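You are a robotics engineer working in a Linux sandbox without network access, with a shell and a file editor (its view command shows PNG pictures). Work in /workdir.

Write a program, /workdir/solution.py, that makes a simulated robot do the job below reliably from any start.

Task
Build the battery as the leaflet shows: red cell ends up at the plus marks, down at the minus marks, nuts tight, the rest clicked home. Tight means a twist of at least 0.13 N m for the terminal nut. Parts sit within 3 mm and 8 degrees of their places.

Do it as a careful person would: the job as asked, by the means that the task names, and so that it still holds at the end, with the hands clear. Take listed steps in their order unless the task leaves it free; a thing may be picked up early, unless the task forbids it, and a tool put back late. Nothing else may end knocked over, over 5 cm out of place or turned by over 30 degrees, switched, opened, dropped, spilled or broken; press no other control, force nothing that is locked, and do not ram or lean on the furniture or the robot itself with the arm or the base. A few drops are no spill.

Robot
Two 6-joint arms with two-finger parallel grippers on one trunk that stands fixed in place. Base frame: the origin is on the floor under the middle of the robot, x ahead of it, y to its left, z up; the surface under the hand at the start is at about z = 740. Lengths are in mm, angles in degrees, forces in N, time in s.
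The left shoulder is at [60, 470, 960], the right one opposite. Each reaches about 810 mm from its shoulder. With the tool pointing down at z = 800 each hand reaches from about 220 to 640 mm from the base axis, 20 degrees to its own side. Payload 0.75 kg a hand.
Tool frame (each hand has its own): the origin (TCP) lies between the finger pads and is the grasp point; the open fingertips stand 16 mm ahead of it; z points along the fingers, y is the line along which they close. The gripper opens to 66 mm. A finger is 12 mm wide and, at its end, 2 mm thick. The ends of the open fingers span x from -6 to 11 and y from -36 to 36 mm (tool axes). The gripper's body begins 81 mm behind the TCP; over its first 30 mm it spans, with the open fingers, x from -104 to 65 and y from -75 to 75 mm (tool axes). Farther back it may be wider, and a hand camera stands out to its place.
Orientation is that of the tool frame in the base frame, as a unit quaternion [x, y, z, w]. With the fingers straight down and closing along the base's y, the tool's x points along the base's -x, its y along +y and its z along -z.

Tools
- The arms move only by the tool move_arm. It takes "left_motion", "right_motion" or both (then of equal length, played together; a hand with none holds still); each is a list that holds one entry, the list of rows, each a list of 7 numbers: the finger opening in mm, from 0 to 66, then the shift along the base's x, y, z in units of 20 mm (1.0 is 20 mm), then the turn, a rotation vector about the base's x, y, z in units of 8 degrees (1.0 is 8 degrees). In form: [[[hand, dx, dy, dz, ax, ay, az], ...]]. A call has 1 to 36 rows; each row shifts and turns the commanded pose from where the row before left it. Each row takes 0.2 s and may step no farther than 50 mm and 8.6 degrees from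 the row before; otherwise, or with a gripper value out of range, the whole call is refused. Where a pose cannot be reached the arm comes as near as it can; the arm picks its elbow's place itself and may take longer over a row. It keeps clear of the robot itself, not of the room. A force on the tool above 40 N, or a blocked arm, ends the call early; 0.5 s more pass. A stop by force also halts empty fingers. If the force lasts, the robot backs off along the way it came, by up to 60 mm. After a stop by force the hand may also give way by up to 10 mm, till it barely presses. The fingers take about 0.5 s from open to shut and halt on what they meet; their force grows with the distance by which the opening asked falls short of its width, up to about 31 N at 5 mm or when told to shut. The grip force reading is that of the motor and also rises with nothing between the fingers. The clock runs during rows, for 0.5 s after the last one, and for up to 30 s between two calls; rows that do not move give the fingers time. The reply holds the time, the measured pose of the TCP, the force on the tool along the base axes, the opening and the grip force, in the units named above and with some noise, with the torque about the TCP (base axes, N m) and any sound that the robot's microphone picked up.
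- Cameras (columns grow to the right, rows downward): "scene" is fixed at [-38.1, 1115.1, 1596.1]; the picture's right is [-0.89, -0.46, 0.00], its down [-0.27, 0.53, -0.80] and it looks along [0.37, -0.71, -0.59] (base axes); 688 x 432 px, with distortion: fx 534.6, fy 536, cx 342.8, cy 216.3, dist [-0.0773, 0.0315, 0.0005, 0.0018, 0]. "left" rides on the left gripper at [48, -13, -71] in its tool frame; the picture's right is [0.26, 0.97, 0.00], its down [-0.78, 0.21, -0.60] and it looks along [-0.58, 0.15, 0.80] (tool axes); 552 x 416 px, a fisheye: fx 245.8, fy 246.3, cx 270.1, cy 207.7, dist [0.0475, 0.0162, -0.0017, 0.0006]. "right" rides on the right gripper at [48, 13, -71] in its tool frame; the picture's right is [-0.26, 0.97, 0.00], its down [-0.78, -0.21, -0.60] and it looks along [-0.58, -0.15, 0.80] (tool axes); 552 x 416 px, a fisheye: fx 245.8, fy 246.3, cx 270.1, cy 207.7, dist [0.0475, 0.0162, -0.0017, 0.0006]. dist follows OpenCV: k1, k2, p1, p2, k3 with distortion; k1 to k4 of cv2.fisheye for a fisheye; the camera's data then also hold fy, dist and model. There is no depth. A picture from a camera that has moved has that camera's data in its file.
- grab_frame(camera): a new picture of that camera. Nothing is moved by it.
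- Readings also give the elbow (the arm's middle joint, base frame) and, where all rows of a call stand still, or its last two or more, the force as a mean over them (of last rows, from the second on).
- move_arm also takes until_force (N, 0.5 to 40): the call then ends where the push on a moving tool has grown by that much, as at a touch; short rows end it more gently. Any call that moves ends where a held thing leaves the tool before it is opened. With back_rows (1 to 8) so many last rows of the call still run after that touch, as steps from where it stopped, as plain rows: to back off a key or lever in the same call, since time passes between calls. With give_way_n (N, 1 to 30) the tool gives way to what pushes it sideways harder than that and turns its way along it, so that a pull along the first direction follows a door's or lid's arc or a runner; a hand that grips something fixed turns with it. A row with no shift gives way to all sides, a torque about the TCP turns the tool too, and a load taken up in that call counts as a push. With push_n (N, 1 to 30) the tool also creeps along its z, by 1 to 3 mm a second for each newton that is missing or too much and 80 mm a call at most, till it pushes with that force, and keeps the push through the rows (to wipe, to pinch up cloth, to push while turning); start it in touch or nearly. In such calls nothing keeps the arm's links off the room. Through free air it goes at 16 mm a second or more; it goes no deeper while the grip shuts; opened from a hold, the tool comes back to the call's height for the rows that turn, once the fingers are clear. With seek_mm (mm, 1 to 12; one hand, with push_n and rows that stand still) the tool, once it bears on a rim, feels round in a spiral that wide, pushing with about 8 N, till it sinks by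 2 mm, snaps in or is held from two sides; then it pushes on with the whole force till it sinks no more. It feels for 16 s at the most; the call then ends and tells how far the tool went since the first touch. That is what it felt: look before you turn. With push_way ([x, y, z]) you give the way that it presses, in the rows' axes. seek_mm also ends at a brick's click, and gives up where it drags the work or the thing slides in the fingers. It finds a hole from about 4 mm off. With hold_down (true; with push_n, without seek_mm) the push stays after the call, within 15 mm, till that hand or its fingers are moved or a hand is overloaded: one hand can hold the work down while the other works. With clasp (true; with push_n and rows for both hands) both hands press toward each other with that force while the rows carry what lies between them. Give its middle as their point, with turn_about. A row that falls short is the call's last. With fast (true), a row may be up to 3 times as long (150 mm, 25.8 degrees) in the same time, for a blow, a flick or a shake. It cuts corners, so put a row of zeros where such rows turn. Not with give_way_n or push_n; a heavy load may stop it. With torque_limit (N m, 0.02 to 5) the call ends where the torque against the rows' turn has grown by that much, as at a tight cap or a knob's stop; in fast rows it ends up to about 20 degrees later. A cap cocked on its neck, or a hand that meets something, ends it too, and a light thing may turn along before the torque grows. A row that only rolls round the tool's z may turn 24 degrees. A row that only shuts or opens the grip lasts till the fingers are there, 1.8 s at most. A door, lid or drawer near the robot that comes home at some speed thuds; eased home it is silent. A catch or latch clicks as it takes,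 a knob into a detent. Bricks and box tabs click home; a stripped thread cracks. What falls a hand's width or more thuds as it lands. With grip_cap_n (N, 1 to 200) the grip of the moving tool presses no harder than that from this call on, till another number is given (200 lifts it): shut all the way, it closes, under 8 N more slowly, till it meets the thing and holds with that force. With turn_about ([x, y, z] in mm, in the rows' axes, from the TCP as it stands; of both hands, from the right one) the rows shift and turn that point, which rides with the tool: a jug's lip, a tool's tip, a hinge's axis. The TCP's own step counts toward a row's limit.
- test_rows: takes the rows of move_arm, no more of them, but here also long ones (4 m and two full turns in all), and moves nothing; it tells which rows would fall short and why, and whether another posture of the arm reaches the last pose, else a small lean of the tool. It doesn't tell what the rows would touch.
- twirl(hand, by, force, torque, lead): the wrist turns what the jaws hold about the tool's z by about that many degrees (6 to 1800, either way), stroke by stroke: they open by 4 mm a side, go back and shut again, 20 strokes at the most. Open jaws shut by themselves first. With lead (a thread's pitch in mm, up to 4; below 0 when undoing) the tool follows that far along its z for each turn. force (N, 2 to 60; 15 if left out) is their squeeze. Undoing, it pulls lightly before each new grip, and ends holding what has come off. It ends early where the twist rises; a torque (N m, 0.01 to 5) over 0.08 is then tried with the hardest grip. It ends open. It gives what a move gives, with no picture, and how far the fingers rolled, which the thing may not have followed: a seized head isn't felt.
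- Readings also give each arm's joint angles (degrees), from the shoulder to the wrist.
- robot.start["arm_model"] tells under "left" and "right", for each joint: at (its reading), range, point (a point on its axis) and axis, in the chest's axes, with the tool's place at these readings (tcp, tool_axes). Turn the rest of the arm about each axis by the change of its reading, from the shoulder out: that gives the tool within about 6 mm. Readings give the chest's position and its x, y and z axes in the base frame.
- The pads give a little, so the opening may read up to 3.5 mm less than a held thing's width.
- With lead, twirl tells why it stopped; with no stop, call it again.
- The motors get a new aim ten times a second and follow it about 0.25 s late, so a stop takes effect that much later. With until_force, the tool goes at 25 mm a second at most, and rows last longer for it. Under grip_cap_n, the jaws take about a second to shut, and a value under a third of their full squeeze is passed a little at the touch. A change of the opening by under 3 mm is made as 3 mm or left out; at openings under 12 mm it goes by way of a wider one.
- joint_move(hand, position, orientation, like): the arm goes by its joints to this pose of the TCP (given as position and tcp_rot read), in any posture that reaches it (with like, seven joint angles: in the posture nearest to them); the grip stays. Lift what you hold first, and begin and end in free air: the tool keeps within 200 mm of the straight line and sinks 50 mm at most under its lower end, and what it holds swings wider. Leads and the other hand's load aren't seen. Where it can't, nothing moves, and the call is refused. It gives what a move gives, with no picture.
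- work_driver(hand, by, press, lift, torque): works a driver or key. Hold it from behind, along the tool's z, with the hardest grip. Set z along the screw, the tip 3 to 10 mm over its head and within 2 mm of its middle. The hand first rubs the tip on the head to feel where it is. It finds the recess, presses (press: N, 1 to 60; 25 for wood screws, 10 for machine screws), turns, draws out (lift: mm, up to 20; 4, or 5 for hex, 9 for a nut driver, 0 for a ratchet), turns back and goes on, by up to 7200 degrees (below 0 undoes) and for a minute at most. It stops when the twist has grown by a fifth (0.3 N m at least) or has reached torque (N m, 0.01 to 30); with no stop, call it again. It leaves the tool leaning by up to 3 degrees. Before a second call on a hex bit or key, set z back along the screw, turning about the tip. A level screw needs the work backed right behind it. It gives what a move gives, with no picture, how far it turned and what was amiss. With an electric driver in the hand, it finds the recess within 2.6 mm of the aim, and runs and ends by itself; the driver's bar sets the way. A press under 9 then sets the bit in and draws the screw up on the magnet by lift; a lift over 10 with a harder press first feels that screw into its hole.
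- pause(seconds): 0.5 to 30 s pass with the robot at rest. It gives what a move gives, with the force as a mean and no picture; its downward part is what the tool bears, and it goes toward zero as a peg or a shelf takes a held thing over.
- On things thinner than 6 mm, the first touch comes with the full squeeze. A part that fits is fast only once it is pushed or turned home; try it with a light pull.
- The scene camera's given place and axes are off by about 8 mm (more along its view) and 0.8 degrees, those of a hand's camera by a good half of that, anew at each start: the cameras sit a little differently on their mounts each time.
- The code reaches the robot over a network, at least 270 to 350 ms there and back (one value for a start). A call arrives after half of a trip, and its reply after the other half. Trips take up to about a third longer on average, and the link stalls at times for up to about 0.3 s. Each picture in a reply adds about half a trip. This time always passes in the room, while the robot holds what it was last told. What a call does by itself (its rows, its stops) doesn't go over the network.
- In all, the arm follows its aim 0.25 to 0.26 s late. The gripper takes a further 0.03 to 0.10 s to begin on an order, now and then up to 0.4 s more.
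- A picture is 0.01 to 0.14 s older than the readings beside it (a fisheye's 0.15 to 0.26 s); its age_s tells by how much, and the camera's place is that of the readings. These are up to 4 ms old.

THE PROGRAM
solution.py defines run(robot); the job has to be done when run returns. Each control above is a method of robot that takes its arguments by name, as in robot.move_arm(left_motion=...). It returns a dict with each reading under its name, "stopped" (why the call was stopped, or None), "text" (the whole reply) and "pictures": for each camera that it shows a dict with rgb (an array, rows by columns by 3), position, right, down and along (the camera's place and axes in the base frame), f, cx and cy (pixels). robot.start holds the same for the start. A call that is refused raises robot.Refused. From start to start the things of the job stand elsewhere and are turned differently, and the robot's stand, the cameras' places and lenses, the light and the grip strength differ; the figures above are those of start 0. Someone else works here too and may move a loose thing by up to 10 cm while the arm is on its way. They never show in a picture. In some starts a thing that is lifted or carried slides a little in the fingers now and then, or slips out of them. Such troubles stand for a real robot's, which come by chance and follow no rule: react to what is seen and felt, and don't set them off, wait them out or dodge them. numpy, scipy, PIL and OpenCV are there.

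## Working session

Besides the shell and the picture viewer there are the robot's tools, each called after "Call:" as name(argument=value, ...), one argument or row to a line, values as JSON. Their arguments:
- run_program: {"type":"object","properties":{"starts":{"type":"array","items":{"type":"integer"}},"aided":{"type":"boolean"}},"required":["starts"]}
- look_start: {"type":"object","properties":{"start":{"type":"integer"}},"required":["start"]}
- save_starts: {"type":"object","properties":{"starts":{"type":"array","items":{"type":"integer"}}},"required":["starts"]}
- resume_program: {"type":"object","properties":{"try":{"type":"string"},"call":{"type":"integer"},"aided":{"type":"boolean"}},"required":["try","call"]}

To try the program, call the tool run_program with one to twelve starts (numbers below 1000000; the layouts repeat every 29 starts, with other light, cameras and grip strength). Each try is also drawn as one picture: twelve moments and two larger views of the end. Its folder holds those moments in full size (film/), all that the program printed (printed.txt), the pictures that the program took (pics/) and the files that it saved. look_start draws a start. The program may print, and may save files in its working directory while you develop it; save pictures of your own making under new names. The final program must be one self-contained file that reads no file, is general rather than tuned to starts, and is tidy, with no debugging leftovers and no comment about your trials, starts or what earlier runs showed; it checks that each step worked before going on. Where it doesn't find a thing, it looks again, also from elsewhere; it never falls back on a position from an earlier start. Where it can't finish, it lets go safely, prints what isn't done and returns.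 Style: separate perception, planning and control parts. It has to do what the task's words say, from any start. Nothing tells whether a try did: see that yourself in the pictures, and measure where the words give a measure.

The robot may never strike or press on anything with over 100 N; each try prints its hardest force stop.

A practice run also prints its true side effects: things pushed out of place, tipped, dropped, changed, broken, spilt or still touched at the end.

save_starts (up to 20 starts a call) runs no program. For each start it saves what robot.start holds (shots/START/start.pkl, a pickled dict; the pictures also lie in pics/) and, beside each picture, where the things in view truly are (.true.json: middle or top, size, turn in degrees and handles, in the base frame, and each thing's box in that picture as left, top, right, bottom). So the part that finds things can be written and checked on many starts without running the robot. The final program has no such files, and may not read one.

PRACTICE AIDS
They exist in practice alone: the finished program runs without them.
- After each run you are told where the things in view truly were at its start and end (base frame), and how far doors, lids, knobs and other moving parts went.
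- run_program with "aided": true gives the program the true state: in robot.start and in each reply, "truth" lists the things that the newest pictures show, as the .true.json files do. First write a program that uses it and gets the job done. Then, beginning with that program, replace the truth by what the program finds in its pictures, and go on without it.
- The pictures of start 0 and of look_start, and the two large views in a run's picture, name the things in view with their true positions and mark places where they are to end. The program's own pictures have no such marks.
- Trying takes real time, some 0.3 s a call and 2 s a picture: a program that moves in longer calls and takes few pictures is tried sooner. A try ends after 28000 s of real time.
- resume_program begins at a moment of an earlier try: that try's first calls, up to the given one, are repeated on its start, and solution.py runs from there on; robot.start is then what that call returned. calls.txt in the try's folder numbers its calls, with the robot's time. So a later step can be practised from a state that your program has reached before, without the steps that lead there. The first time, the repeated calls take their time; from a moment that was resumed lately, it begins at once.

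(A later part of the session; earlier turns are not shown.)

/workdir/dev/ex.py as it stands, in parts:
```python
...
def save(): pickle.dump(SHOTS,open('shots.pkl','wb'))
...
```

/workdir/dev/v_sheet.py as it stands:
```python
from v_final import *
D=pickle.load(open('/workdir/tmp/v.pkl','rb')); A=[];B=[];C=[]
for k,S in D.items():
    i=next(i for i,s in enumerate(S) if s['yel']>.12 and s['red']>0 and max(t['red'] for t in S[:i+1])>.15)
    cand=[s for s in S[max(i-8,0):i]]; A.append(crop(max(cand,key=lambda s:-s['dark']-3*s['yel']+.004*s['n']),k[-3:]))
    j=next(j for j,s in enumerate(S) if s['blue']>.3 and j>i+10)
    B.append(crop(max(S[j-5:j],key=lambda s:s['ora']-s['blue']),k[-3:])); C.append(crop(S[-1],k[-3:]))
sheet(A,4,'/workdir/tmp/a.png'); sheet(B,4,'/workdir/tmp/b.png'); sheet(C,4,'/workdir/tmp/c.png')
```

View /workdir/runs/066_start2004/pics/1221_right.png

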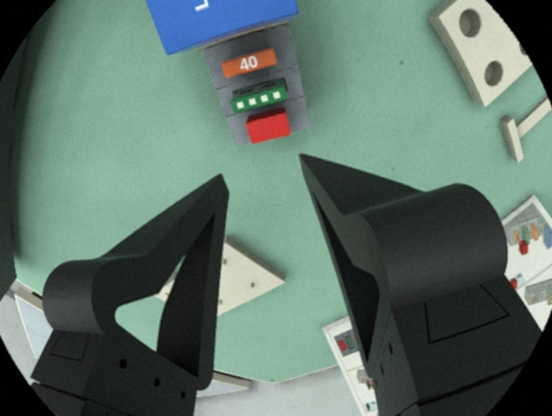

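Call:
run_program(
  starts=[2012,2013,2014,2015,2016,2017,2018,2019,2020,2021,2022,2023],
)

```text
start 2012: the program ran to its end; ended at 2216 s after 1046 calls; force stops 0; side effects: none; picture: runs/067_start2012/film.png
truly, at the start (base frame, mm): battery housing middle [562.0, 14.0, 786.0], turned 88.0 degrees; battery cell middle [326.0, 294.0, 775.0], turned -28.0 degrees; battery cell middle [294.0, 170.0, 775.0], turned 78.0 degrees; battery cell middle [444.0, 250.0, 779.0], turned -90.0 degrees; battery cell middle [325.0, 83.0, 775.0], turned 17.0 degrees; battery cell middle [496.0, 350.0, 779.0], turned -90.0 degrees; battery cell middle [496.0, 300.0, 779.0], turned -90.0 degrees; battery cell middle [496.0, 250.0, 779.0], turned -90.0 degrees; battery cell middle [531.0, 181.0, 775.0], turned -88.0 degrees; cell spacer middle [449.0, 474.0, 746.0], turned -142.0 degrees; copper contact disc middle [350.0, -14.0, 746.0], turned 30.0 degrees; copper contact disc middle [623.0, -359.0, 746.0], turned 62.0 degrees; terminal nut middle [352.0, -191.0, 747.0], turned -163.0 degrees; terminal nut middle [401.0, -218.0, 747.0], turned -3.0 degrees; battery cover middle [592.0, -179.0, 755.0], turned -104.0 degrees; balance board middle [500.0, -307.0, 762.0], turned -90.0 degrees
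truly, at the end (base frame, mm): battery housing middle [306.0, -25.0, 786.0], turned -71.0 degrees; battery cell middle [287.0, -9.0, 779.0], turned -56.0 degrees; battery cell middle [293.0, 49.0, 779.0], turned -7.0 degrees; battery cell middle [312.0, -2.0, 779.0], turned 154.0 degrees; battery cell middle [269.0, 41.0, 779.0], turned 25.0 degrees; battery cell middle [295.0, -34.0, 779.0], turned 168.0 degrees; battery cell middle [319.0, -26.0, 779.0], turned -12.0 degrees; battery cell middle [277.0, 17.0, 779.0], turned 124.0 degrees; battery cell middle [301.0, 25.0, 779.0], turned -116.0 degrees; cell spacer middle [294.0, 8.0, 810.0], turned 109.0 degrees; battery cover middle [294.0, 8.0, 827.0], turned -71.0 degrees; balance board middle [325.0, -80.0, 787.0], turned -71.0 degrees; blade fuse middle [318.0, -60.0, 789.0], turned -72.0 degrees; socket cap middle [332.0, -100.0, 792.0], turned -69.0 degrees; cell holder middle [468.0, 276.0, 749.0], turned -90.0 degrees; fittings holder middle [471.0, -240.0, 750.0], turned -91.0 degrees
Once more: the cell slipped out of the left hand.
The battery is built.

start 2013: the program ran to its end; ended at 2213 s after 1054 calls; force stops 0; side effects: none; picture: runs/067_start2013/film.png
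truly, at the start (base frame, mm): battery housing middle [350.0, 134.0, 786.0], turned 27.0 degrees; battery cell middle [444.0, 450.0, 779.0], turned -90.0 degrees; battery cell middle [444.0, 400.0, 779.0], turned -90.0 degrees; battery cell middle [456.0, 234.0, 775.0], turned -148.0 degrees; battery cell middle [380.0, 308.0, 775.0], turned 47.0 degrees; battery cell middle [558.0, 470.0, 775.0], turned 180.0 degrees; battery cell middle [496.0, 400.0, 779.0], turned -90.0 degrees; battery cell middle [609.0, 236.0, 775.0], turned 94.0 degrees; battery cell middle [522.0, 98.0, 775.0], turned 109.0 degrees; cell spacer middle [655.0, 461.0, 755.0], turned 42.0 degrees; copper contact disc middle [321.0, -66.0, 746.0], turned -78.0 degrees; copper contact disc middle [368.0, -204.0, 746.0], turned -157.0 degrees; terminal nut middle [472.0, 27.0, 747.0], turned 122.0 degrees; terminal nut middle [485.0, 9.0, 747.0], turned 35.0 degrees; battery cover middle [739.0, -232.0, 755.0], turned -16.0 degrees; balance board middle [523.0, -190.0, 762.0], turned -100.0 degrees
truly, at the end (base frame, mm): battery housing middle [296.0, 37.0, 786.0], turned 57.0 degrees; battery cell middle [309.0, 34.0, 779.0], turned -109.0 degrees; battery cell middle [288.0, 48.0, 779.0], turned 53.0 degrees; cell spacer middle [277.0, 8.0, 810.0], turned -123.0 degrees; battery cover middle [277.0, 8.0, 827.0], turned 57.0 degrees; balance board middle [328.0, 86.0, 787.0], turned 57.0 degrees; blade fuse middle [317.0, 68.0, 789.0], turned 57.0 degrees; socket cap middle [339.0, 103.0, 792.0], turned 58.0 degrees; cell holder middle [469.0, 375.0, 749.0], turned -90.0 degrees; spacer rest middle [619.0, 377.0, 746.0], turned -80.0 degrees; fittings holder middle [509.0, -119.0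, 750.0], turned -100.0 degrees
The battery is built.

start 2014: the program ran to its end; ended at 2248 s after 1085 calls; force stops 0; side effects: none; picture: runs/067_start2014/film.png
truly, at the start (base frame, mm): battery housing middle [487.0, 151.0, 786.0], turned -15.0 degrees; battery cell middle [260.0, 407.0, 775.0], turned -127.0 degrees; battery cell middle [336.0, 426.0, 775.0], turned -75.0 degrees; battery cell middle [354.0, 383.0, 775.0], turned 25.0 degrees; battery cell middle [341.0, 207.0, 775.0], turned 156.0 degrees; battery cell middle [455.0, 518.0, 775.0], turned -70.0 degrees; battery cell middle [496.0, 400.0, 779.0], turned -90.0 degrees; battery cell middle [496.0, 350.0, 779.0], turned -90.0 degrees; battery cell middle [485.0, 244.0, 775.0], turned 91.0 degrees; cell spacer middle [603.0, 419.0, 758.0], turned 129.0 degrees; copper contact disc middle [686.0, -263.0, 746.0], turned 156.0 degrees; copper contact disc middle [597.0, 52.0, 746.0], turned 113.0 degrees; terminal nut middle [361.0, -29.0, 747.0], turned -62.0 degrees; terminal nut middle [393.0, -74.0, 747.0], turned 52.0 degrees; battery cover middle [427.0, -308.0, 755.0], turned 174.0 degrees; balance board middle [535.0, -176.0, 762.0], turned -80.0 degrees
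truly, at the end (base frame, mm): battery housing middle [321.0, 14.0, 786.0], turned 37.0 degrees; battery cell middle [274.0, -6.0, 779.0], turned -23.0 degrees; battery cell middle [332.0, 7.0, 779.0], turned -2.0 degrees; battery cell middle [317.0, 27.0, 779.0], turned 17.0 degrees; battery cell middle [296.0, 11.0, 779.0], turned -118.0 degrees; battery cell middle [253.0, -21.0, 779.0], turned -113.0 degrees; cell spacer middle [293.0, -7.0, 810.0], turned 37.0 degrees; battery cover middle [293.0, -7.0, 827.0], turned -143.0 degrees; balance board middle [367.0, 49.0, 787.0], turned 37.0 degrees; blade fuse middle [350.0, 36.0, 789.0], turned 39.0 degrees; socket cap middle [384.0, 62.0, 792.0], turned 37.0 degrees; cell holder middle [468.0, 376.0, 749.0], turned -90.0 degrees; spacer rest middle [590.0, 355.0, 746.0], turned -90.0 degrees; fittings holder middle [496.0, -113.0, 750.0], turned -80.0 degrees
The battery is built.

start 2015: the program ran to its end; ended at 2424 s after 1057 calls; force stops 0; side effects: none; picture: runs/067_start2015/film.png
truly, at the start (base frame, mm): battery housing middle [349.0, 144.0, 786.0], turned 99.0 degrees; battery cell middle [418.0, 548.0, 775.0], turned -27.0 degrees; battery cell middle [447.0, 394.0, 779.0], turned -89.0 degrees; battery cell middle [288.0, 313.0, 775.0], turned 118.0 degrees; battery cell middle [342.0, 305.0, 775.0], turned -171.0 degrees; battery cell middle [544.0, 568.0, 775.0], turned 150.0 degrees; battery cell middle [499.0, 394.0, 779.0], turned -89.0 degrees; battery cell middle [500.0, 344.0, 779.0], turned -89.0 degrees; battery cell middle [501.0, 294.0, 779.0], turned -89.0 degrees; cell spacer middle [602.0, 88.0, 746.0], turned 33.0 degrees; copper contact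 disc middle [477.0, 146.0, 746.0], turned 39.0 degrees; copper contact disc middle [594.0, -243.0, 746.0], turned -65.0 degrees; terminal nut middle [474.0, -44.0, 747.0], turned 175.0 degrees; terminal nut middle [367.0, -96.0, 747.0], turned -126.0 degrees; battery cover middle [689.0, -164.0, 755.0], turned 104.0 degrees; balance board middle [497.0, -218.0, 762.0], turned -90.0 degrees
truly, at the end (base frame, mm): battery housing middle [287.0, -32.0, 786.0], turned -78.0 degrees; battery cell middle [300.0, -33.0, 779.0], turned -5.0 degrees; battery cell middle [275.0, -39.0, 779.0], turned 159.0 degrees; cell spacer middle [279.0, 3.0, 810.0], turned -77.0 degrees; battery cover middle [279.0, 3.0, 827.0], turned -77.0 degrees; balance board middle [299.0, -88.0, 787.0], turned -78.0 degrees; blade fuse middle [295.0, -68.0, 789.0], turned -77.0 degrees; socket cap middle [304.0, -109.0, 792.0], turned -77.0 degrees; cell holder middle [473.0, 369.0, 749.0], turned -89.0 degrees; spacer rest middle [590.0, 355.0, 746.0], turned -90.0 degrees; fittings holder middle [470.0, -150.0, 750.0], turned -91.0 degrees
Once more: the nut is no longer where it was.
Once more: something is in the way at the cover.
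Once more: something is in the way at the cover.
The battery is built.

start 2016: the program ran to its end; ended at 2165 s after 1039 calls; force stops 0; side effects: none; picture: runs/067_start2016/film.png
truly, at the start (base frame, mm): battery housing middle [358.0, 31.0, 786.0], turned 178.0 degrees; battery cell middle [357.0, 368.0, 775.0], turned -41.0 degrees; battery cell middle [452.0, 305.0, 779.0], turned -90.0 degrees; battery cell middle [339.0, 206.0, 775.0], turned 10.0 degrees; battery cell middle [356.0, 161.0, 775.0], turned 47.0 degrees; battery cell middle [483.0, 424.0, 775.0], turned -54.0 degrees; battery cell middle [504.0, 304.0, 779.0], turned -90.0 degrees; battery cell middle [504.0, 254.0, 779.0], turned -90.0 degrees; battery cell middle [517.0, 154.0, 775.0], turned -96.0 degrees; cell spacer middle [650.0, 341.0, 746.0], turned 124.0 degrees; copper contact disc middle [625.0, -388.0, 746.0], turned -88.0 degrees; copper contact disc middle [375.0, -282.0, 746.0], turned -149.0 degrees; terminal nut middle [342.0, -160.0, 747.0], turned -105.0 degrees; terminal nut middle [363.0, -216.0, 747.0], turned 80.0 degrees; battery cover middle [535.0, 47.0, 755.0], turned -110.0 degrees; balance board middle [525.0, -310.0, 762.0], turned -96.0 degrees
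truly, at the end (base frame, mm): battery housing middle [324.0, -20.0, 786.0], turned -40.0 degrees; battery cell middle [336.0, -13.0, 779.0], turned 66.0 degrees; battery cell middle [274.0, 38.0, 779.0], turned -36.0 degrees; battery cell middle [319.0, -33.0, 779.0], turned -153.0 degrees; cell spacer middle [297.0, 3.0, 810.0], turned 140.0 degrees; battery cover middle [297.0, 3.0, 827.0], turned -39.0 degrees; balance board middle [368.0, -57.0, 787.0], turned -40.0 degrees; blade fuse middle [352.0, -43.0, 789.0], turned -39.0 degrees; socket cap middle [384.0, -70.0, 792.0], turned 140.0 degrees; cell holder middle [477.0, 280.0, 749.0], turned -90.0 degrees; fittings holder middle [504.0, -239.0, 750.0], turned -97.0 degrees; spacer rest middle [590.0, 255.0, 746.0], turned -90.0 degrees
Once more: the cell slipped out of the left hand.
The battery is built.

start 2017: the program ran to its end; ended at 2144 s after 1056 calls; force stops 0; side effects: none; picture: runs/067_start2017/film.png
truly, at the start (base frame, mm): battery housing middle [567.0, 33.0, 786.0], turned -47.0 degrees; battery cell middle [408.0, 406.0, 775.0], turned -172.0 degrees; battery cell middle [290.0, 313.0, 775.0], turned 70.0 degrees; battery cell middle [341.0, 195.0, 775.0], turned 140.0 degrees; battery cell middle [371.0, 139.0, 775.0], turned 165.0 degrees; battery cell middle [460.0, 414.0, 775.0], turned 132.0 degrees; battery cell middle [496.0, 300.0, 779.0], turned -90.0 degrees; battery cell middle [496.0, 250.0, 779.0], turned -90.0 degrees; battery cell middle [426.0, 140.0, 775.0], turned -83.0 degrees; cell spacer middle [604.0, 339.0, 755.0], turned 22.0 degrees; copper contact disc middle [380.0, 18.0, 746.0], turned 42.0 degrees; copper contact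 disc middle [636.0, -378.0, 746.0], turned -6.0 degrees; terminal nut middle [387.0, -66.0, 747.0], turned -167.0 degrees; terminal nut middle [354.0, -194.0, 747.0], turned 127.0 degrees; battery cover middle [636.0, -220.0, 755.0], turned -87.0 degrees; balance board middle [544.0, -230.0, 762.0], turned -86.0 degrees
truly, at the end (base frame, mm): battery housing middle [282.0, -48.0, 786.0], turned -81.0 degrees; battery cell middle [270.0, -55.0, 779.0], turned -119.0 degrees; battery cell middle [257.0, 24.0, 779.0], turned 35.0 degrees; battery cell middle [295.0, -50.0, 779.0], turned 53.0 degrees; battery cell middle [282.0, 28.0, 779.0], turned -164.0 degrees; cell spacer middle [277.0, -13.0, 810.0], turned -80.0 degrees; battery cover middle [277.0, -13.0, 827.0], turned -80.0 degrees; balance board middle [291.0, -105.0, 787.0], turned -81.0 degrees; blade fuse middle [288.0, -85.0, 789.0], turned -81.0 degrees; socket cap middle [295.0, -126.0, 792.0], turned -81.0 degrees; cell holder middle [469.0, 275.0, 749.0], turned -90.0 degrees; fittings holder middle [512.0, -164.0, 750.0], turned -87.0 degrees; spacer rest middle [590.0, 255.0, 746.0], turned -90.0 degrees
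Once more: the nut has swung in the fingers.
Once more: the fuse is no longer where it was.
The battery is built.

start 2018: the program ran to its end; ended at 2051 s after 982 calls; force stops 0; side effects: none; picture: runs/067_start2018/film.png
truly, at the start (base frame, mm): battery housing middle [526.0, -2.0, 786.0], turned -107.0 degrees; battery cell middle [444.0, 350.0, 779.0], turned -90.0 degrees; battery cell middle [318.0, 200.0, 775.0], turned 44.0 degrees; battery cell middle [444.0, 250.0, 779.0], turned -90.0 degrees; battery cell middle [443.0, 112.0, 775.0], turned 92.0 degrees; battery cell middle [621.0, 355.0, 775.0], turned -48.0 degrees; battery cell middle [496.0, 300.0, 779.0], turned -90.0 degrees; battery cell middle [496.0, 250.0, 779.0], turned -90.0 degrees; battery cell middle [427.0, 67.0, 775.0], turned -92.0 degrees; cell spacer middle [301.0, 134.0, 746.0], turned 3.0 degrees; copper contact disc middle [332.0, 2.0, 746.0], turned 26.0 degrees; copper contact disc middle [365.0, -322.0, 746.0], turned 109.0 degrees; terminal nut middle [467.0, -169.0, 761.0], turned -75.0 degrees; terminal nut middle [521.0, -235.0, 761.0], turned -18.0 degrees; battery cover middle [325.0, -155.0, 755.0], turned -166.0 degrees; balance board middle [561.0, -285.0, 762.0], turned -75.0 degrees
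truly, at the end (base frame, mm): battery housing middle [324.0, -11.0, 786.0], turned -41.0 degrees; battery cell middle [278.0, 11.0, 779.0], turned -162.0 degrees; battery cell middle [336.0, -5.0, 779.0], turned -56.0 degrees; battery cell middle [295.0, 30.0, 779.0], turned -86.0 degrees; battery cell middle [276.0, 47.0, 779.0], turned 51.0 degrees; battery cell middle [300.0, -7.0, 779.0], turned -58.0 degrees; battery cell middle [317.0, 12.0, 779.0], turned -160.0 degrees; battery cell middle [319.0, -24.0, 779.0], turned 153.0 degrees; battery cell middle [259.0, 28.0, 779.0], turned -73.0 degrees; cell spacer middle [297.0, 12.0, 810.0], turned -40.0 degrees; copper contact disc middle [277.0, 29.0, 819.0], turned 19.0 degrees; copper contact disc middle [318.0, -6.0, 819.0], turned 99.0 degrees; terminal nut middle [277.0, 29.0, 832.0], turned -51.0 degrees; terminal nut middle [318.0, -6.0, 832.0], turned 9.0 degrees; battery cover middle [297.0, 12.0, 827.0], turned -41.0 degrees; balance board middle [368.0, -50.0, 787.0], turned -41.0 degrees
The battery is built.

start 2019: the program ran to its end; ended at 2118 s after 1001 calls; force stops 0; side effects: none; picture: runs/067_start2019/film.png
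truly, at the start (base frame, mm): battery housing middle [525.0, 92.0, 786.0], turned -157.0 degrees; battery cell middle [310.0, 407.0, 775.0], turned 79.0 degrees; battery cell middle [482.0, 406.0, 779.0], turned -97.0 degrees; battery cell middle [528.0, 237.0, 775.0], turned 91.0 degrees; battery cell middle [378.0, 117.0, 775.0], turned -104.0 degrees; battery cell middle [540.0, 450.0, 779.0], turned -97.0 degrees; battery cell middle [534.0, 400.0, 779.0], turned -97.0 degrees; battery cell middle [528.0, 350.0, 779.0], turned -97.0 degrees; battery cell middle [522.0, 301.0, 779.0], turned -97.0 degrees; cell spacer middle [668.0, 250.0, 753.0], turned 95.0 degrees; copper contact disc middle [515.0, -132.0, 759.0], turned -45.0 degrees; copper contact disc middle [604.0, -333.0, 746.0], turned -23.0 degrees; terminal nut middle [453.0, -86.0, 747.0], turned -160.0 degrees; terminal nut middle [397.0, -143.0, 747.0], turned 13.0 degrees; battery cover middle [687.0, -190.0, 755.0], turned -178.0 degrees; balance board middle [549.0, -194.0, 762.0], turned -89.0 degrees
truly, at the end (base frame, mm): battery housing middle [315.0, -7.0, 786.0], turned -41.0 degrees; battery cell middle [327.0, 0.0, 779.0], turned -74.0 degrees; battery cell middle [270.0, 16.0, 779.0], turned -154.0 degrees; battery cell middle [267.0, 52.0, 779.0], turned 24.0 degrees; battery cell middle [251.0, 33.0, 779.0], turned -86.0 degrees; battery cell middle [287.0, 35.0, 779.0], turned 104.0 degrees; battery cell middle [310.0, -19.0, 779.0], turned -168.0 degrees; battery cell middle [308.0, 17.0, 779.0], turned -167.0 degrees; battery cell middle [291.0, -3.0, 779.0], turned 133.0 degrees; cell spacer middle [289.0, 16.0, 810.0], turned -41.0 degrees; copper contact disc middle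 [309.0, -2.0, 819.0], turned -5.0 degrees; copper contact disc middle [269.0, 34.0, 819.0], turned 86.0 degrees; terminal nut middle [269.0, 34.0, 832.0], turned -82.0 degrees; terminal nut middle [309.0, -2.0, 832.0], turned 13.0 degrees; battery cover middle [289.0, 17.0, 827.0], turned -41.0 degrees; balance board middle [359.0, -45.0, 787.0], turned -41.0 degrees
Once more: something is in the way at the nut.
Once more: something is in the way at the cover.
The battery is built.

start 2020: the program ran to its end; ended at 2247 s after 1054 calls; force stops 0; side effects: none; picture: runs/067_start2020/film.png
truly, at the start (base frame, mm): battery housing middle [320.0, 21.0, 786.0], turned -171.0 degrees; battery cell middle [230.0, 344.0, 775.0], turned -54.0 degrees; battery cell middle [344.0, 250.0, 775.0], turned -168.0 degrees; battery cell middle [348.0, 130.0, 775.0], turned -74.0 degrees; battery cell middle [506.0, -17.0, 775.0], turned -142.0 degrees; battery cell middle [504.0, 346.0, 779.0], turned -90.0 degrees; battery cell middle [504.0, 296.0, 779.0], turned -90.0 degrees; battery cell middle [504.0, 246.0, 779.0], turned -90.0 degrees; battery cell middle [504.0, 196.0, 779.0], turned -90.0 degrees; cell spacer middle [603.0, 34.0, 746.0], turned 66.0 degrees; copper contact disc middle [566.0, -464.0, 746.0], turned -6.0 degrees; copper contact disc middle [244.0, -89.0, 746.0], turned -132.0 degrees; terminal nut middle [441.0, -138.0, 761.0], turned -29.0 degrees; terminal nut middle [397.0, -251.0, 747.0], turned 151.0 degrees; battery cover middle [598.0, -118.0, 755.0], turned -59.0 degrees; balance board middle [494.0, -292.0, 762.0], turned -86.0 degrees
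truly, at the end (base frame, mm): battery housing middle [309.0, -16.0, 786.0], turned -48.0 degrees; battery cell middle [322.0, -12.0, 779.0], turned -134.0 degrees; battery cell middle [303.0, -28.0, 779.0], turned -153.0 degrees; battery cell middle [286.0, -10.0, 779.0], turned 125.0 degrees; cell spacer middle [286.0, 9.0, 810.0], turned 132.0 degrees; copper contact disc middle [304.0, -11.0, 819.0], turned 105.0 degrees; terminal nut middle [267.0, 30.0, 832.0], turned -47.0 degrees; terminal nut middle [304.0, -10.0, 832.0], turned -178.0 degrees; battery cover middle [286.0, 9.0, 827.0], turned -48.0 degrees; balance board middle [348.0, -59.0, 787.0], turned -48.0 degrees; blade fuse middle [334.0, -43.0, 789.0], turned -48.0 degrees; socket cap middle [362.0, -75.0, 792.0], turned 131.0 degrees; cell holder middle [477.0, 271.0, 749.0], turned -90.0 degrees; fittings holder middle [462.0, -227.0, 750.0], turned -86.0 degrees; spacer rest middle [590.0, 255.0, 746.0], turned -90.0 degrees
Once more: the cell slipped out of the left hand.
The battery is built.

start 2021: the program ran to its end; ended at 2563 s after 1184 calls; force stops 0; side effects: none; picture: runs/067_start2021/film.png
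truly, at the start (base frame, mm): battery housing middle [364.0, 79.0, 786.0], turned 136.0 degrees; battery cell middle [444.0, 350.0, 779.0], turned -90.0 degrees; battery cell middle [444.0, 300.0, 779.0], turned -90.0 degrees; battery cell middle [386.0, 262.0, 775.0], turned 13.0 degrees; battery cell middle [444.0, 200.0, 779.0], turned -90.0 degrees; battery cell middle [621.0, 416.0, 775.0], turned -38.0 degrees; battery cell middle [496.0, 300.0, 779.0], turned -90.0 degrees; battery cell middle [496.0, 250.0, 779.0], turned -90.0 degrees; battery cell middle [595.0, 43.0, 775.0], turned -45.0 degrees; cell spacer middle [610.0, 258.0, 757.0], turned 167.0 degrees; copper contact disc middle [340.0, -384.0, 746.0], turned -6.0 degrees; copper contact disc middle [327.0, -215.0, 746.0], turned -68.0 degrees; terminal nut middle [458.0, -127.0, 750.0], turned 154.0 degrees; terminal nut middle [478.0, -220.0, 761.0], turned 40.0 degrees; battery cover middle [609.0, -35.0, 755.0], turned 17.0 degrees; balance board middle [504.0, -298.0, 762.0], turned -110.0 degrees
truly, at the end (base frame, mm): battery housing middle [311.0, 5.0, 786.0], turned 36.0 degrees; battery cell middle [258.0, -49.0, 779.0], turned 36.0 degrees; battery cell middle [323.0, -2.0, 779.0], turned 111.0 degrees; battery cell middle [302.0, -18.0, 779.0], turned 171.0 degrees; battery cell middle [279.0, -34.0, 779.0], turned -159.0 degrees; cell spacer middle [282.0, -15.0, 810.0], turned -144.0 degrees; battery cover middle [282.0, -14.0, 827.0], turned 36.0 degrees; balance board middle [358.0, 39.0, 787.0], turned -144.0 degrees; blade fuse middle [342.0, 26.0, 789.0], turned 36.0 degrees; socket cap middle [375.0, 52.0, 792.0], turned -144.0 degrees; cell holder middle [468.0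, 276.0, 749.0], turned -89.0 degrees; fittings holder middle [500.0, -225.0, 750.0], turned -110.0 degrees; spacer rest middle [593.0, 233.0, 746.0], turned -118.0 degrees
Once more: the cell slipped out of the left hand.
Once more: the nut slipped out of the right hand.
Once more: the nut is no longer where it was.
The battery is built.

start 2022: the program ran to its end; ended at 2039 s after 965 calls; force stops 0; side effects: none; picture: runs/067_start2022/film.png
truly, at the start (base frame, mm): battery housing middle [570.0, -20.0, 786.0], turned 133.0 degrees; battery cell middle [427.0, 376.0, 775.0], turned 45.0 degrees; battery cell middle [444.0, 250.0, 779.0], turned -90.0 degrees; battery cell middle [350.0, 245.0, 775.0], turned 115.0 degrees; battery cell middle [380.0, 109.0, 775.0], turned 107.0 degrees; battery cell middle [691.0, 327.0, 775.0], turned -30.0 degrees; battery cell middle [496.0, 250.0, 779.0], turned -90.0 degrees; battery cell middle [496.0, 200.0, 779.0], turned -90.0 degrees; battery cell middle [582.0, 117.0, 775.0], turned 123.0 degrees; cell spacer middle [341.0, 1.0, 746.0], turned -123.0 degrees; copper contact disc middle [468.0, -459.0, 746.0], turned 172.0 degrees; copper contact disc middle [582.0, -197.0, 746.0], turned -71.0 degrees; terminal nut middle [407.0, -119.0, 747.0], turned 157.0 degrees; terminal nut middle [470.0, -147.0, 747.0], turned -30.0 degrees; battery cover middle [733.0, -428.0, 755.0], turned 51.0 degrees; balance board middle [500.0, -357.0, 762.0], turned -90.0 degrees
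truly, at the end (base frame, mm): battery housing middle [312.0, -14.0, 786.0], turned -52.0 degrees; battery cell middle [309.0, 10.0, 779.0], turned -172.0 degrees; battery cell middle [292.0, 33.0, 779.0], turned -137.0 degrees; battery cell middle [325.0, -10.0, 779.0], turned -114.0 degrees; battery cell middle [305.0, -25.0, 779.0], turned -7.0 degrees; battery cell middle [276.0, 52.0, 779.0], turned -157.0 degrees; battery cell middle [256.0, 37.0, 779.0], turned 133.0 degrees; cell spacer middle [291.0, 14.0, 810.0], turned -52.0 degrees; battery cover middle [291.0, 14.0, 827.0], turned 128.0 degrees; balance board middle [348.0, -60.0, 787.0], turned -53.0 degrees; blade fuse middle [335.0, -43.0, 789.0], turned -53.0 degrees; socket cap middle [360.0, -77.0, 792.0], turned 127.0 degrees; fittings holder middle [472.0, -289.0, 750.0], turned -91.0 degrees; cell holder middle [469.0, 226.0, 749.0], turned -90.0 degrees; spacer rest middle [590.0, 205.0, 746.0], turned -90.0 degrees
Once more: the disc has swung in the fingers.
The battery is built.

start 2023: the program ran to its end; ended at 2052 s after 1015 calls; force stops 0; side effects: none; picture: runs/067_start2023/film.png
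truly, at the start (base frame, mm): battery housing middle [412.0, 47.0, 786.0], turned 111.0 degrees; battery cell middle [444.0, 350.0, 779.0], turned -90.0 degrees; battery cell middle [444.0, 300.0, 779.0], turned -90.0 degrees; battery cell middle [345.0, 247.0, 775.0], turned 151.0 degrees; battery cell middle [312.0, 178.0, 775.0], turned -94.0 degrees; battery cell middle [581.0, 366.0, 775.0], turned 144.0 degrees; battery cell middle [496.0, 300.0, 779.0], turned -90.0 degrees; battery cell middle [496.0, 250.0, 779.0], turned -90.0 degrees; battery cell middle [496.0, 200.0, 779.0], turned -90.0 degrees; cell spacer middle [689.0, 289.0, 759.0], turned 157.0 degrees; copper contact disc middle [477.0, -198.0, 753.0], turned 114.0 degrees; copper contact disc middle [487.0, -102.0, 746.0], turned 8.0 degrees; terminal nut middle [400.0, -258.0, 761.0], turned -163.0 degrees; terminal nut middle [345.0, -290.0, 761.0], turned 3.0 degrees; battery cover middle [587.0, -22.0, 755.0], turned -90.0 degrees; balance board middle [415.0, -332.0, 762.0], turned -98.0 degrees
truly, at the end (base frame, mm): battery housing middle [315.0, -21.0, 786.0], turned -41.0 degrees; battery cell middle [269.0, 2.0, 779.0], turned 155.0 degrees; battery cell middle [250.0, 19.0, 779.0], turned 167.0 degrees; battery cell middle [327.0, -14.0, 779.0], turned -143.0 degrees; battery cell middle [291.0, -17.0, 779.0], turned -94.0 degrees; battery cell middle [310.0, -33.0, 779.0], turned 137.0 degrees; cell spacer middle [288.0, 3.0, 810.0], turned 139.0 degrees; battery cover middle [288.0, 3.0, 827.0], turned -41.0 degrees; balance board middle [359.0, -59.0, 787.0], turned -41.0 degrees; blade fuse middle [343.0, -44.0, 789.0], turned -41.0 degrees; socket cap middle [375.0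, -72.0, 792.0], turned -42.0 degrees; fittings holder middle [396.0, -262.0, 750.0], turned -99.0 degrees; cell holder middle [467.0, 277.0, 749.0], turned -90.0 degrees; spacer rest middle [666.0, 251.0, 746.0], turned -119.0 degrees
The battery is built.
```

```bash
cd /workdir; cmp solution.py final_066.py && echo same; cd /workdir/dev; python v_final.py 067_start2012:306:-25:-71 067_start2013:296:37:57 067_start2014:321:14:37 067_start2015:287:-32:-78 067_start2016:324:-20:-40 067_start2017:282:-48:-81 067_start2018:324:-11:-41 067_start2019:315:-7:-41 067_start2020:309:-16:-48 067_start2021:311:5:36 067_start2022:312:-14:-52 067_start2023:315:-21:-41 && python v_sheet.py; ls -la /workdir/tmp/a.png /workdir/tmp/b.png /workdir/tmp/c.png
```

```text
same
-rw-r--r-- 1 agent agent 1542741 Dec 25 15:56 /workdir/tmp/a.png
-rw-r--r-- 1 agent agent 1497424 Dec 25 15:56 /workdir/tmp/b.png
-rw-r--r-- 1 agent agent 1371786 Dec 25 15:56 /workdir/tmp/c.png
```

View /workdir/tmp/a.png

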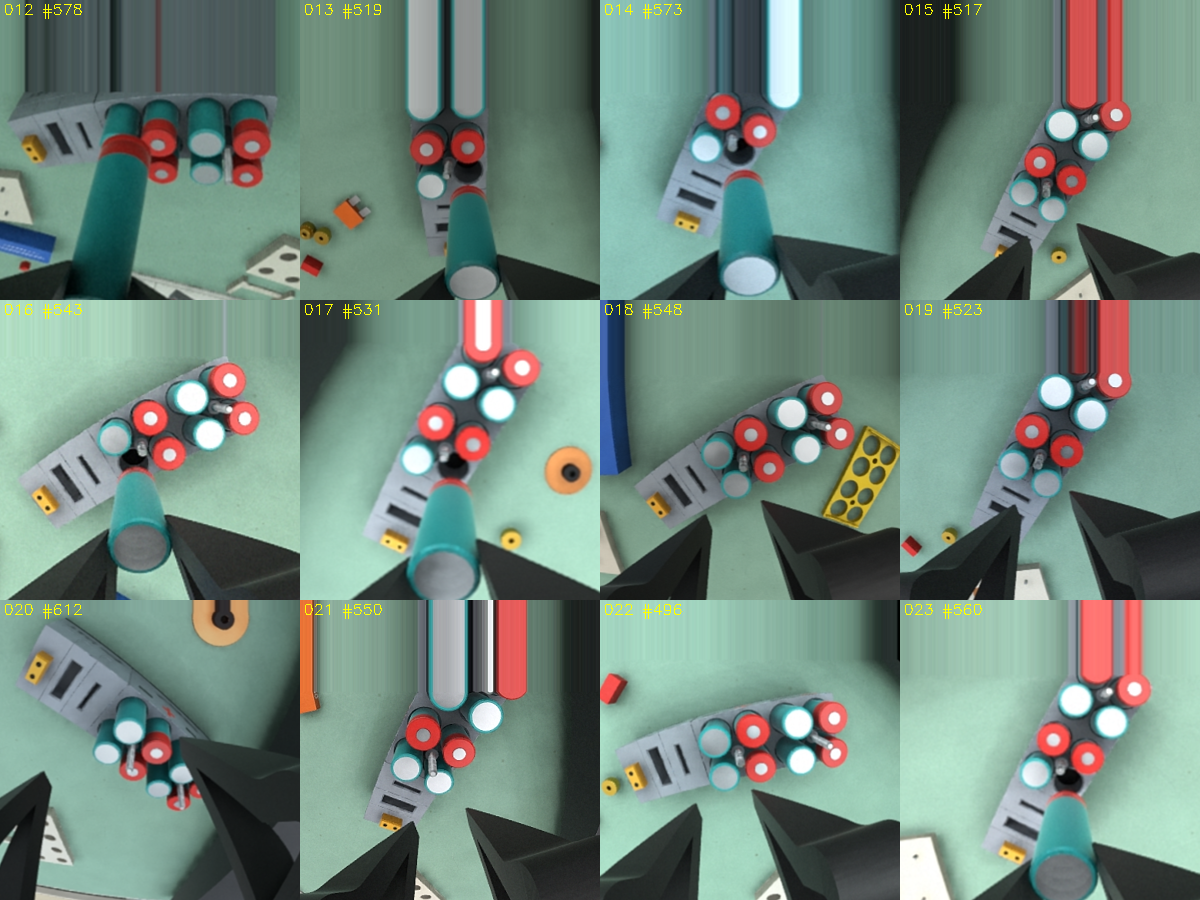

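View /workdir/tmp/b.png

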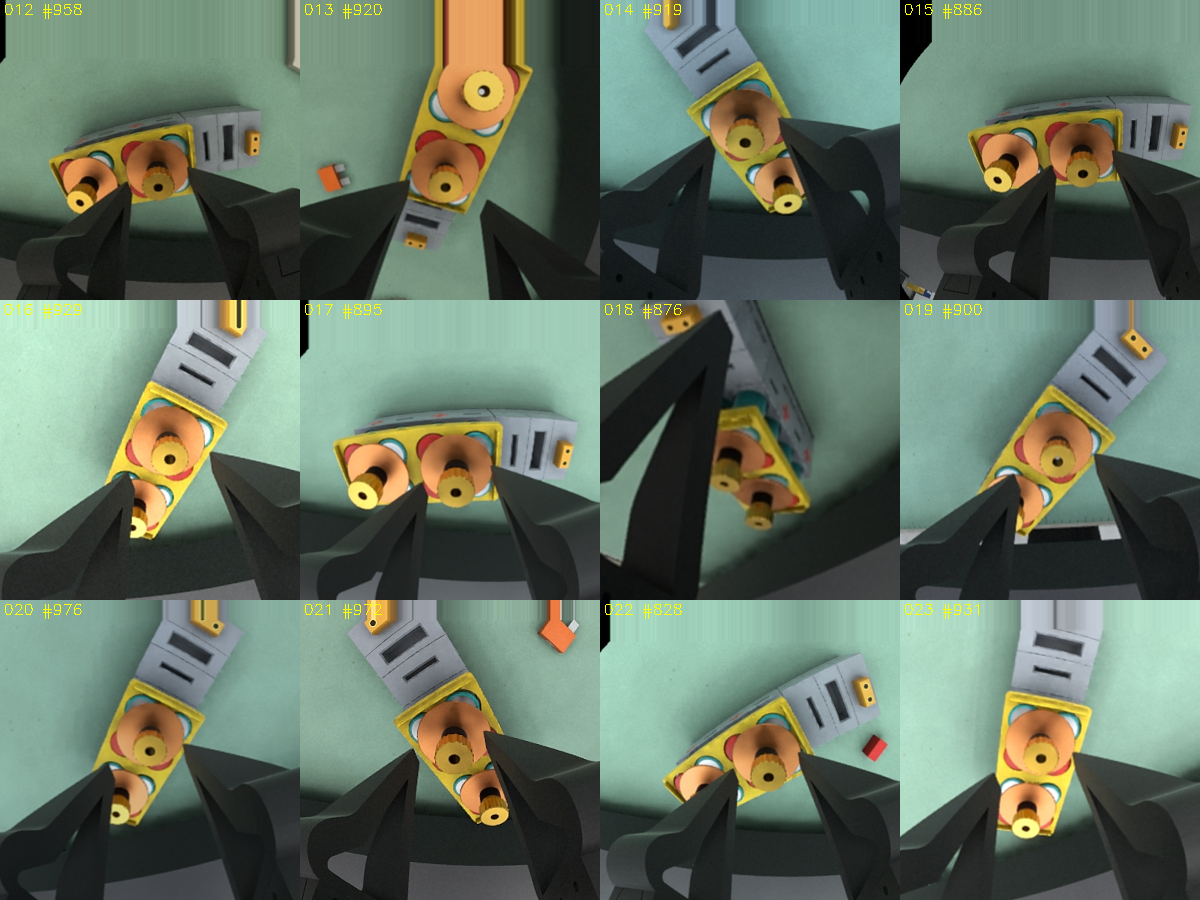

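View /workdir/tmp/c.png

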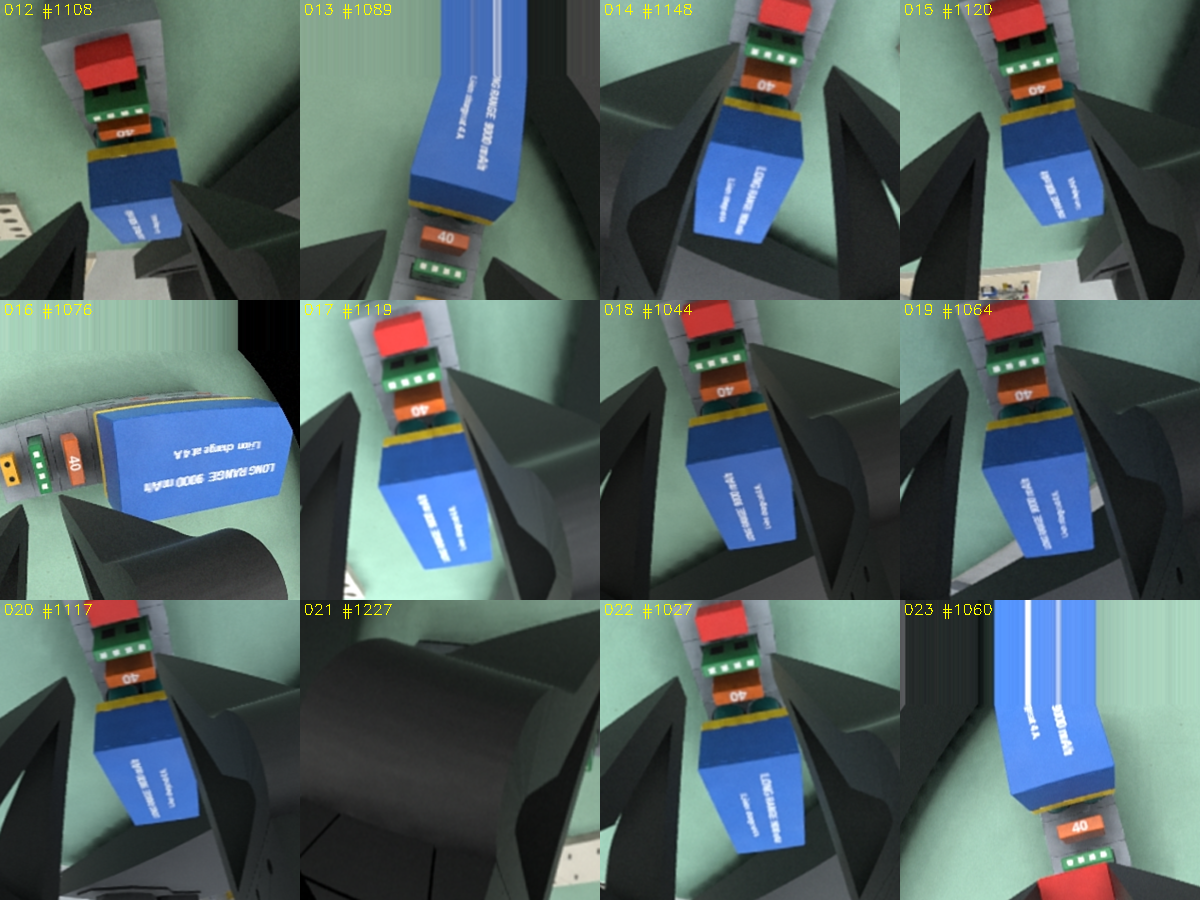

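```bash
cd /workdir; d=$(ls -d */067_start2021 067_start2021 2>/dev/null | head -1); echo $d; ls $d | head -30; ls $d/film | head -30; cat dev/v_final.py | head -60
```

```text
runs/067_start2021
calls.txt
film
film.png
pics
printed.txt
solution.py
00_0s.png
01_53s.png
02_145s.png
03_236s.png
04_365s.png
05_562s.png
06_862s.png
07_1064s.png
08_1315s.png
09_1630s.png
10_2234s.png
11_2563s.png
"""sheets for checking un-aided runs: the cells before the spacer, the nuts before the cover, the end"""
from lib import *
import glob,os
def views(d):
    for f in sorted(glob.glob(d+'/pics/*.json'),key=lambda f:int(os.path.basename(f).split('_')[0])):
        if 'scene' in f or 'true' in f: continue
        p=json.load(open(f)); p=p.get('camera',p) if isinstance(p.get('camera'),dict) else p
        yield f,p
def best(d,H):
    out={}
    for f,p in views(d):
        E=pic_pose(p); mid=carry(H,[-20,0,70]); q=carry(inverse(E),mid)
        if angle_between(q,EZ)>38 or not 110<norm(q)<300: continue
        rgb=cv2.imread(f[:-5]+'.png')[...,::-1]; mat=mat_colour(rgb)
        v=View(dict(p,rgb=rgb),E,MAT_COLOUR if mat is None else mat)
        def share(col,xs,z):
            P=carry(H,[(x,y,z) for x in np.linspace(*xs,30) for y in np.linspace(-26,26,14)]); return float((likeness(hsv_of(v.sample(v.project(P))),col)>.5).mean())
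        n=int(os.path.basename(f).split('_')[0]); c=v.project(mid)
        out.setdefault('all',[]).append(dict(n=n,f=f[:-5]+'.png',c=c,r=norm(q),red=share('red',(-88,18),74),yel=share('yellow',(-88,18),71),blue=share('blue',(-88,18),102),ora=share('orange',(-88,18),76),dark=share('dark',(-88,88),74)))
    return out['all']
def crop(s,tag):
    h=int(1.05*245*100/s['r']); im=cv2.getRectSubPix(np.ascontiguousarray(cv2.imread(s['f'])[...,::-1]),(2*h,2*h),tuple(map(float,s['c'])))
    im=cv2.resize(im,(300,300),interpolation=cv2.INTER_CUBIC); cv2.putText(im,'%s #%d'%(tag,s['n']),(3,14),0,.5,(255,255,0),1); return im
if __name__=='__main__':
    pickle.dump({a.split(':')[0]:best('/workdir/runs/'+a.split(':')[0],flat_pose([*map(float,a.split(':')[1:3]),TABLE],float(a.split(':')[3]))) for a in sys.argv[1:]},open('/workdir/tmp/v.pkl','wb'))
```

```bash
cd /workdir/runs; python -c "
from PIL import Image
im=Image.open('067_start2021/film.png'); print(im.size)
"; for s in 2013 2016 2021 2023 2018 2019; do echo == $s; tail -n 4 067_start$s/printed.txt; ls 067_start$s/pics/*.png | sed 's#.*/##' | sort -n | tail -n 5 | tr '\n' ' '; echo; done
```

```text
(1280, 1000)
== 2013
The battery is built.
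1097_left.png 1102_left.png 1105_left.png 1107_left.png 1117_left.png 
== 2016
Once more: the cell slipped out of the left hand.
The battery is built.
1083_right.png 1089_right.png 1091_right.png 1093_right.png 1102_right.png 
== 2021
Once more: the cell slipped out of the left hand.
Once more: the nut slipped out of the right hand.
Once more: the nut is no longer where it was.
The battery is built.
1229_left.png 1231_left.png 1235_left.png 1239_left.png 1251_left.png 
== 2023
The battery is built.
1058_right.png 1060_right.png 1063_right.png 1067_right.png 1076_right.png 
== 2018
The battery is built.
1027_right.png 1029_right.png 1031_right.png 1035_right.png 1044_right.png 
== 2019
Once more: something is in the way at the nut.
Once more: something is in the way at the cover.
The battery is built.
1050_right.png 1052_right.png 1054_right.png 1056_right.png 1064_right.png 
```

View /workdir/runs/067_start2021/film.png

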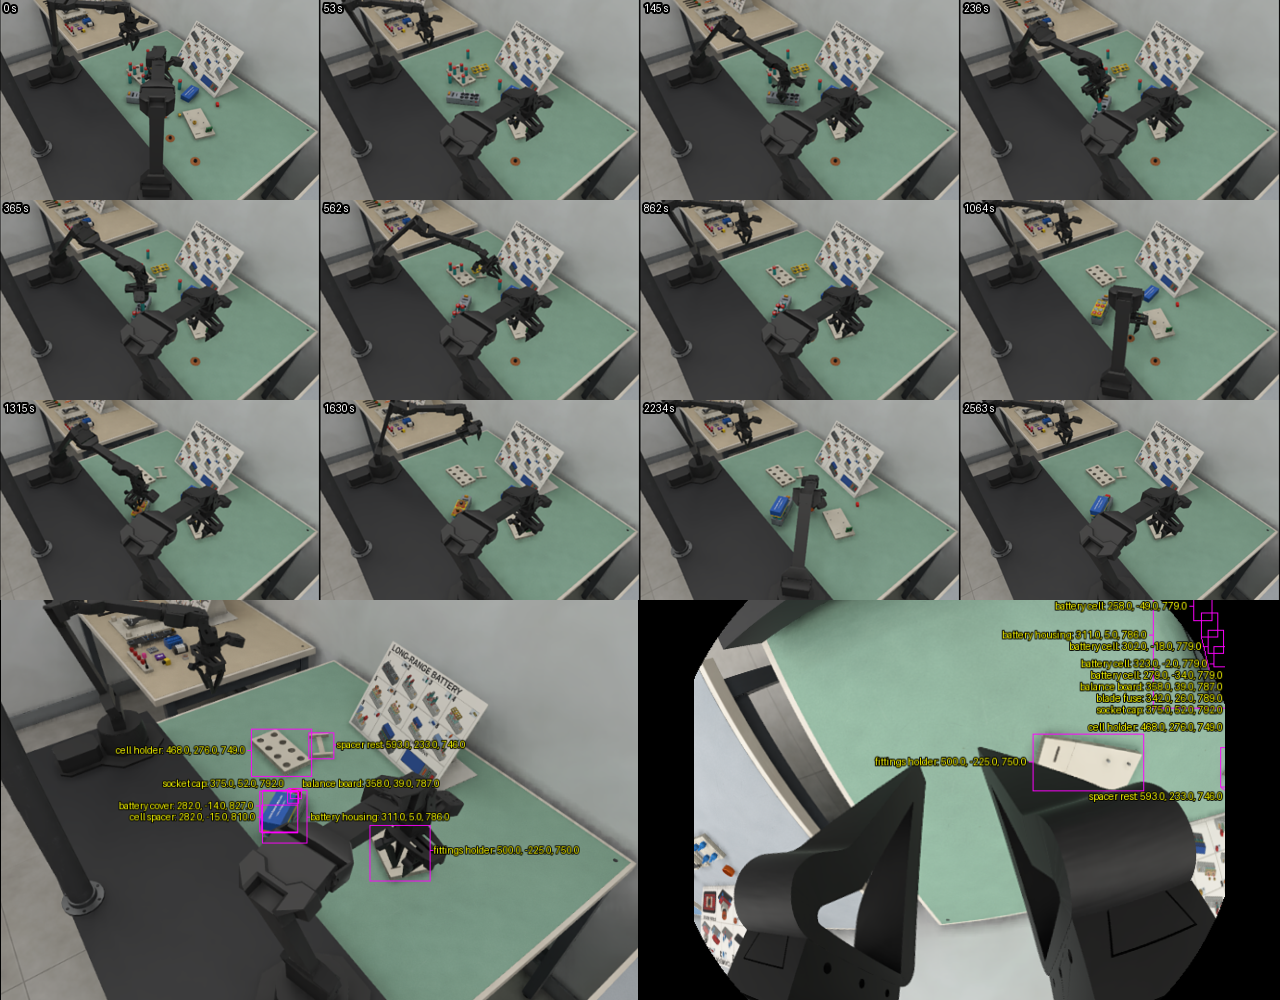

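```bash
cd /workdir/runs; python -c "
from PIL import Image, ImageDraw
fs=[('2013','1117_left'),('2016','1102_right'),('2021','1251_left'),('2023','1076_right'),('2018','1044_right'),('2019','1064_right')]
S=Image.new('RGB',(552*3,416*2))
for i,(s,f) in enumerate(fs):
    im=Image.open(f'067_start{s}/pics/{f}.png').convert('RGB'); ImageDraw.Draw(im).text((5,5),s,fill=(255,255,0)); S.paste(im,(552*(i%3),416*(i//3)))
S.save('/workdir/tmp/d.png')
"; cd /workdir; python -m py_compile solution.py && echo ok; cmp solution.py runs/067_start2021/solution.py && echo identical
```

```text
ok
identical
```

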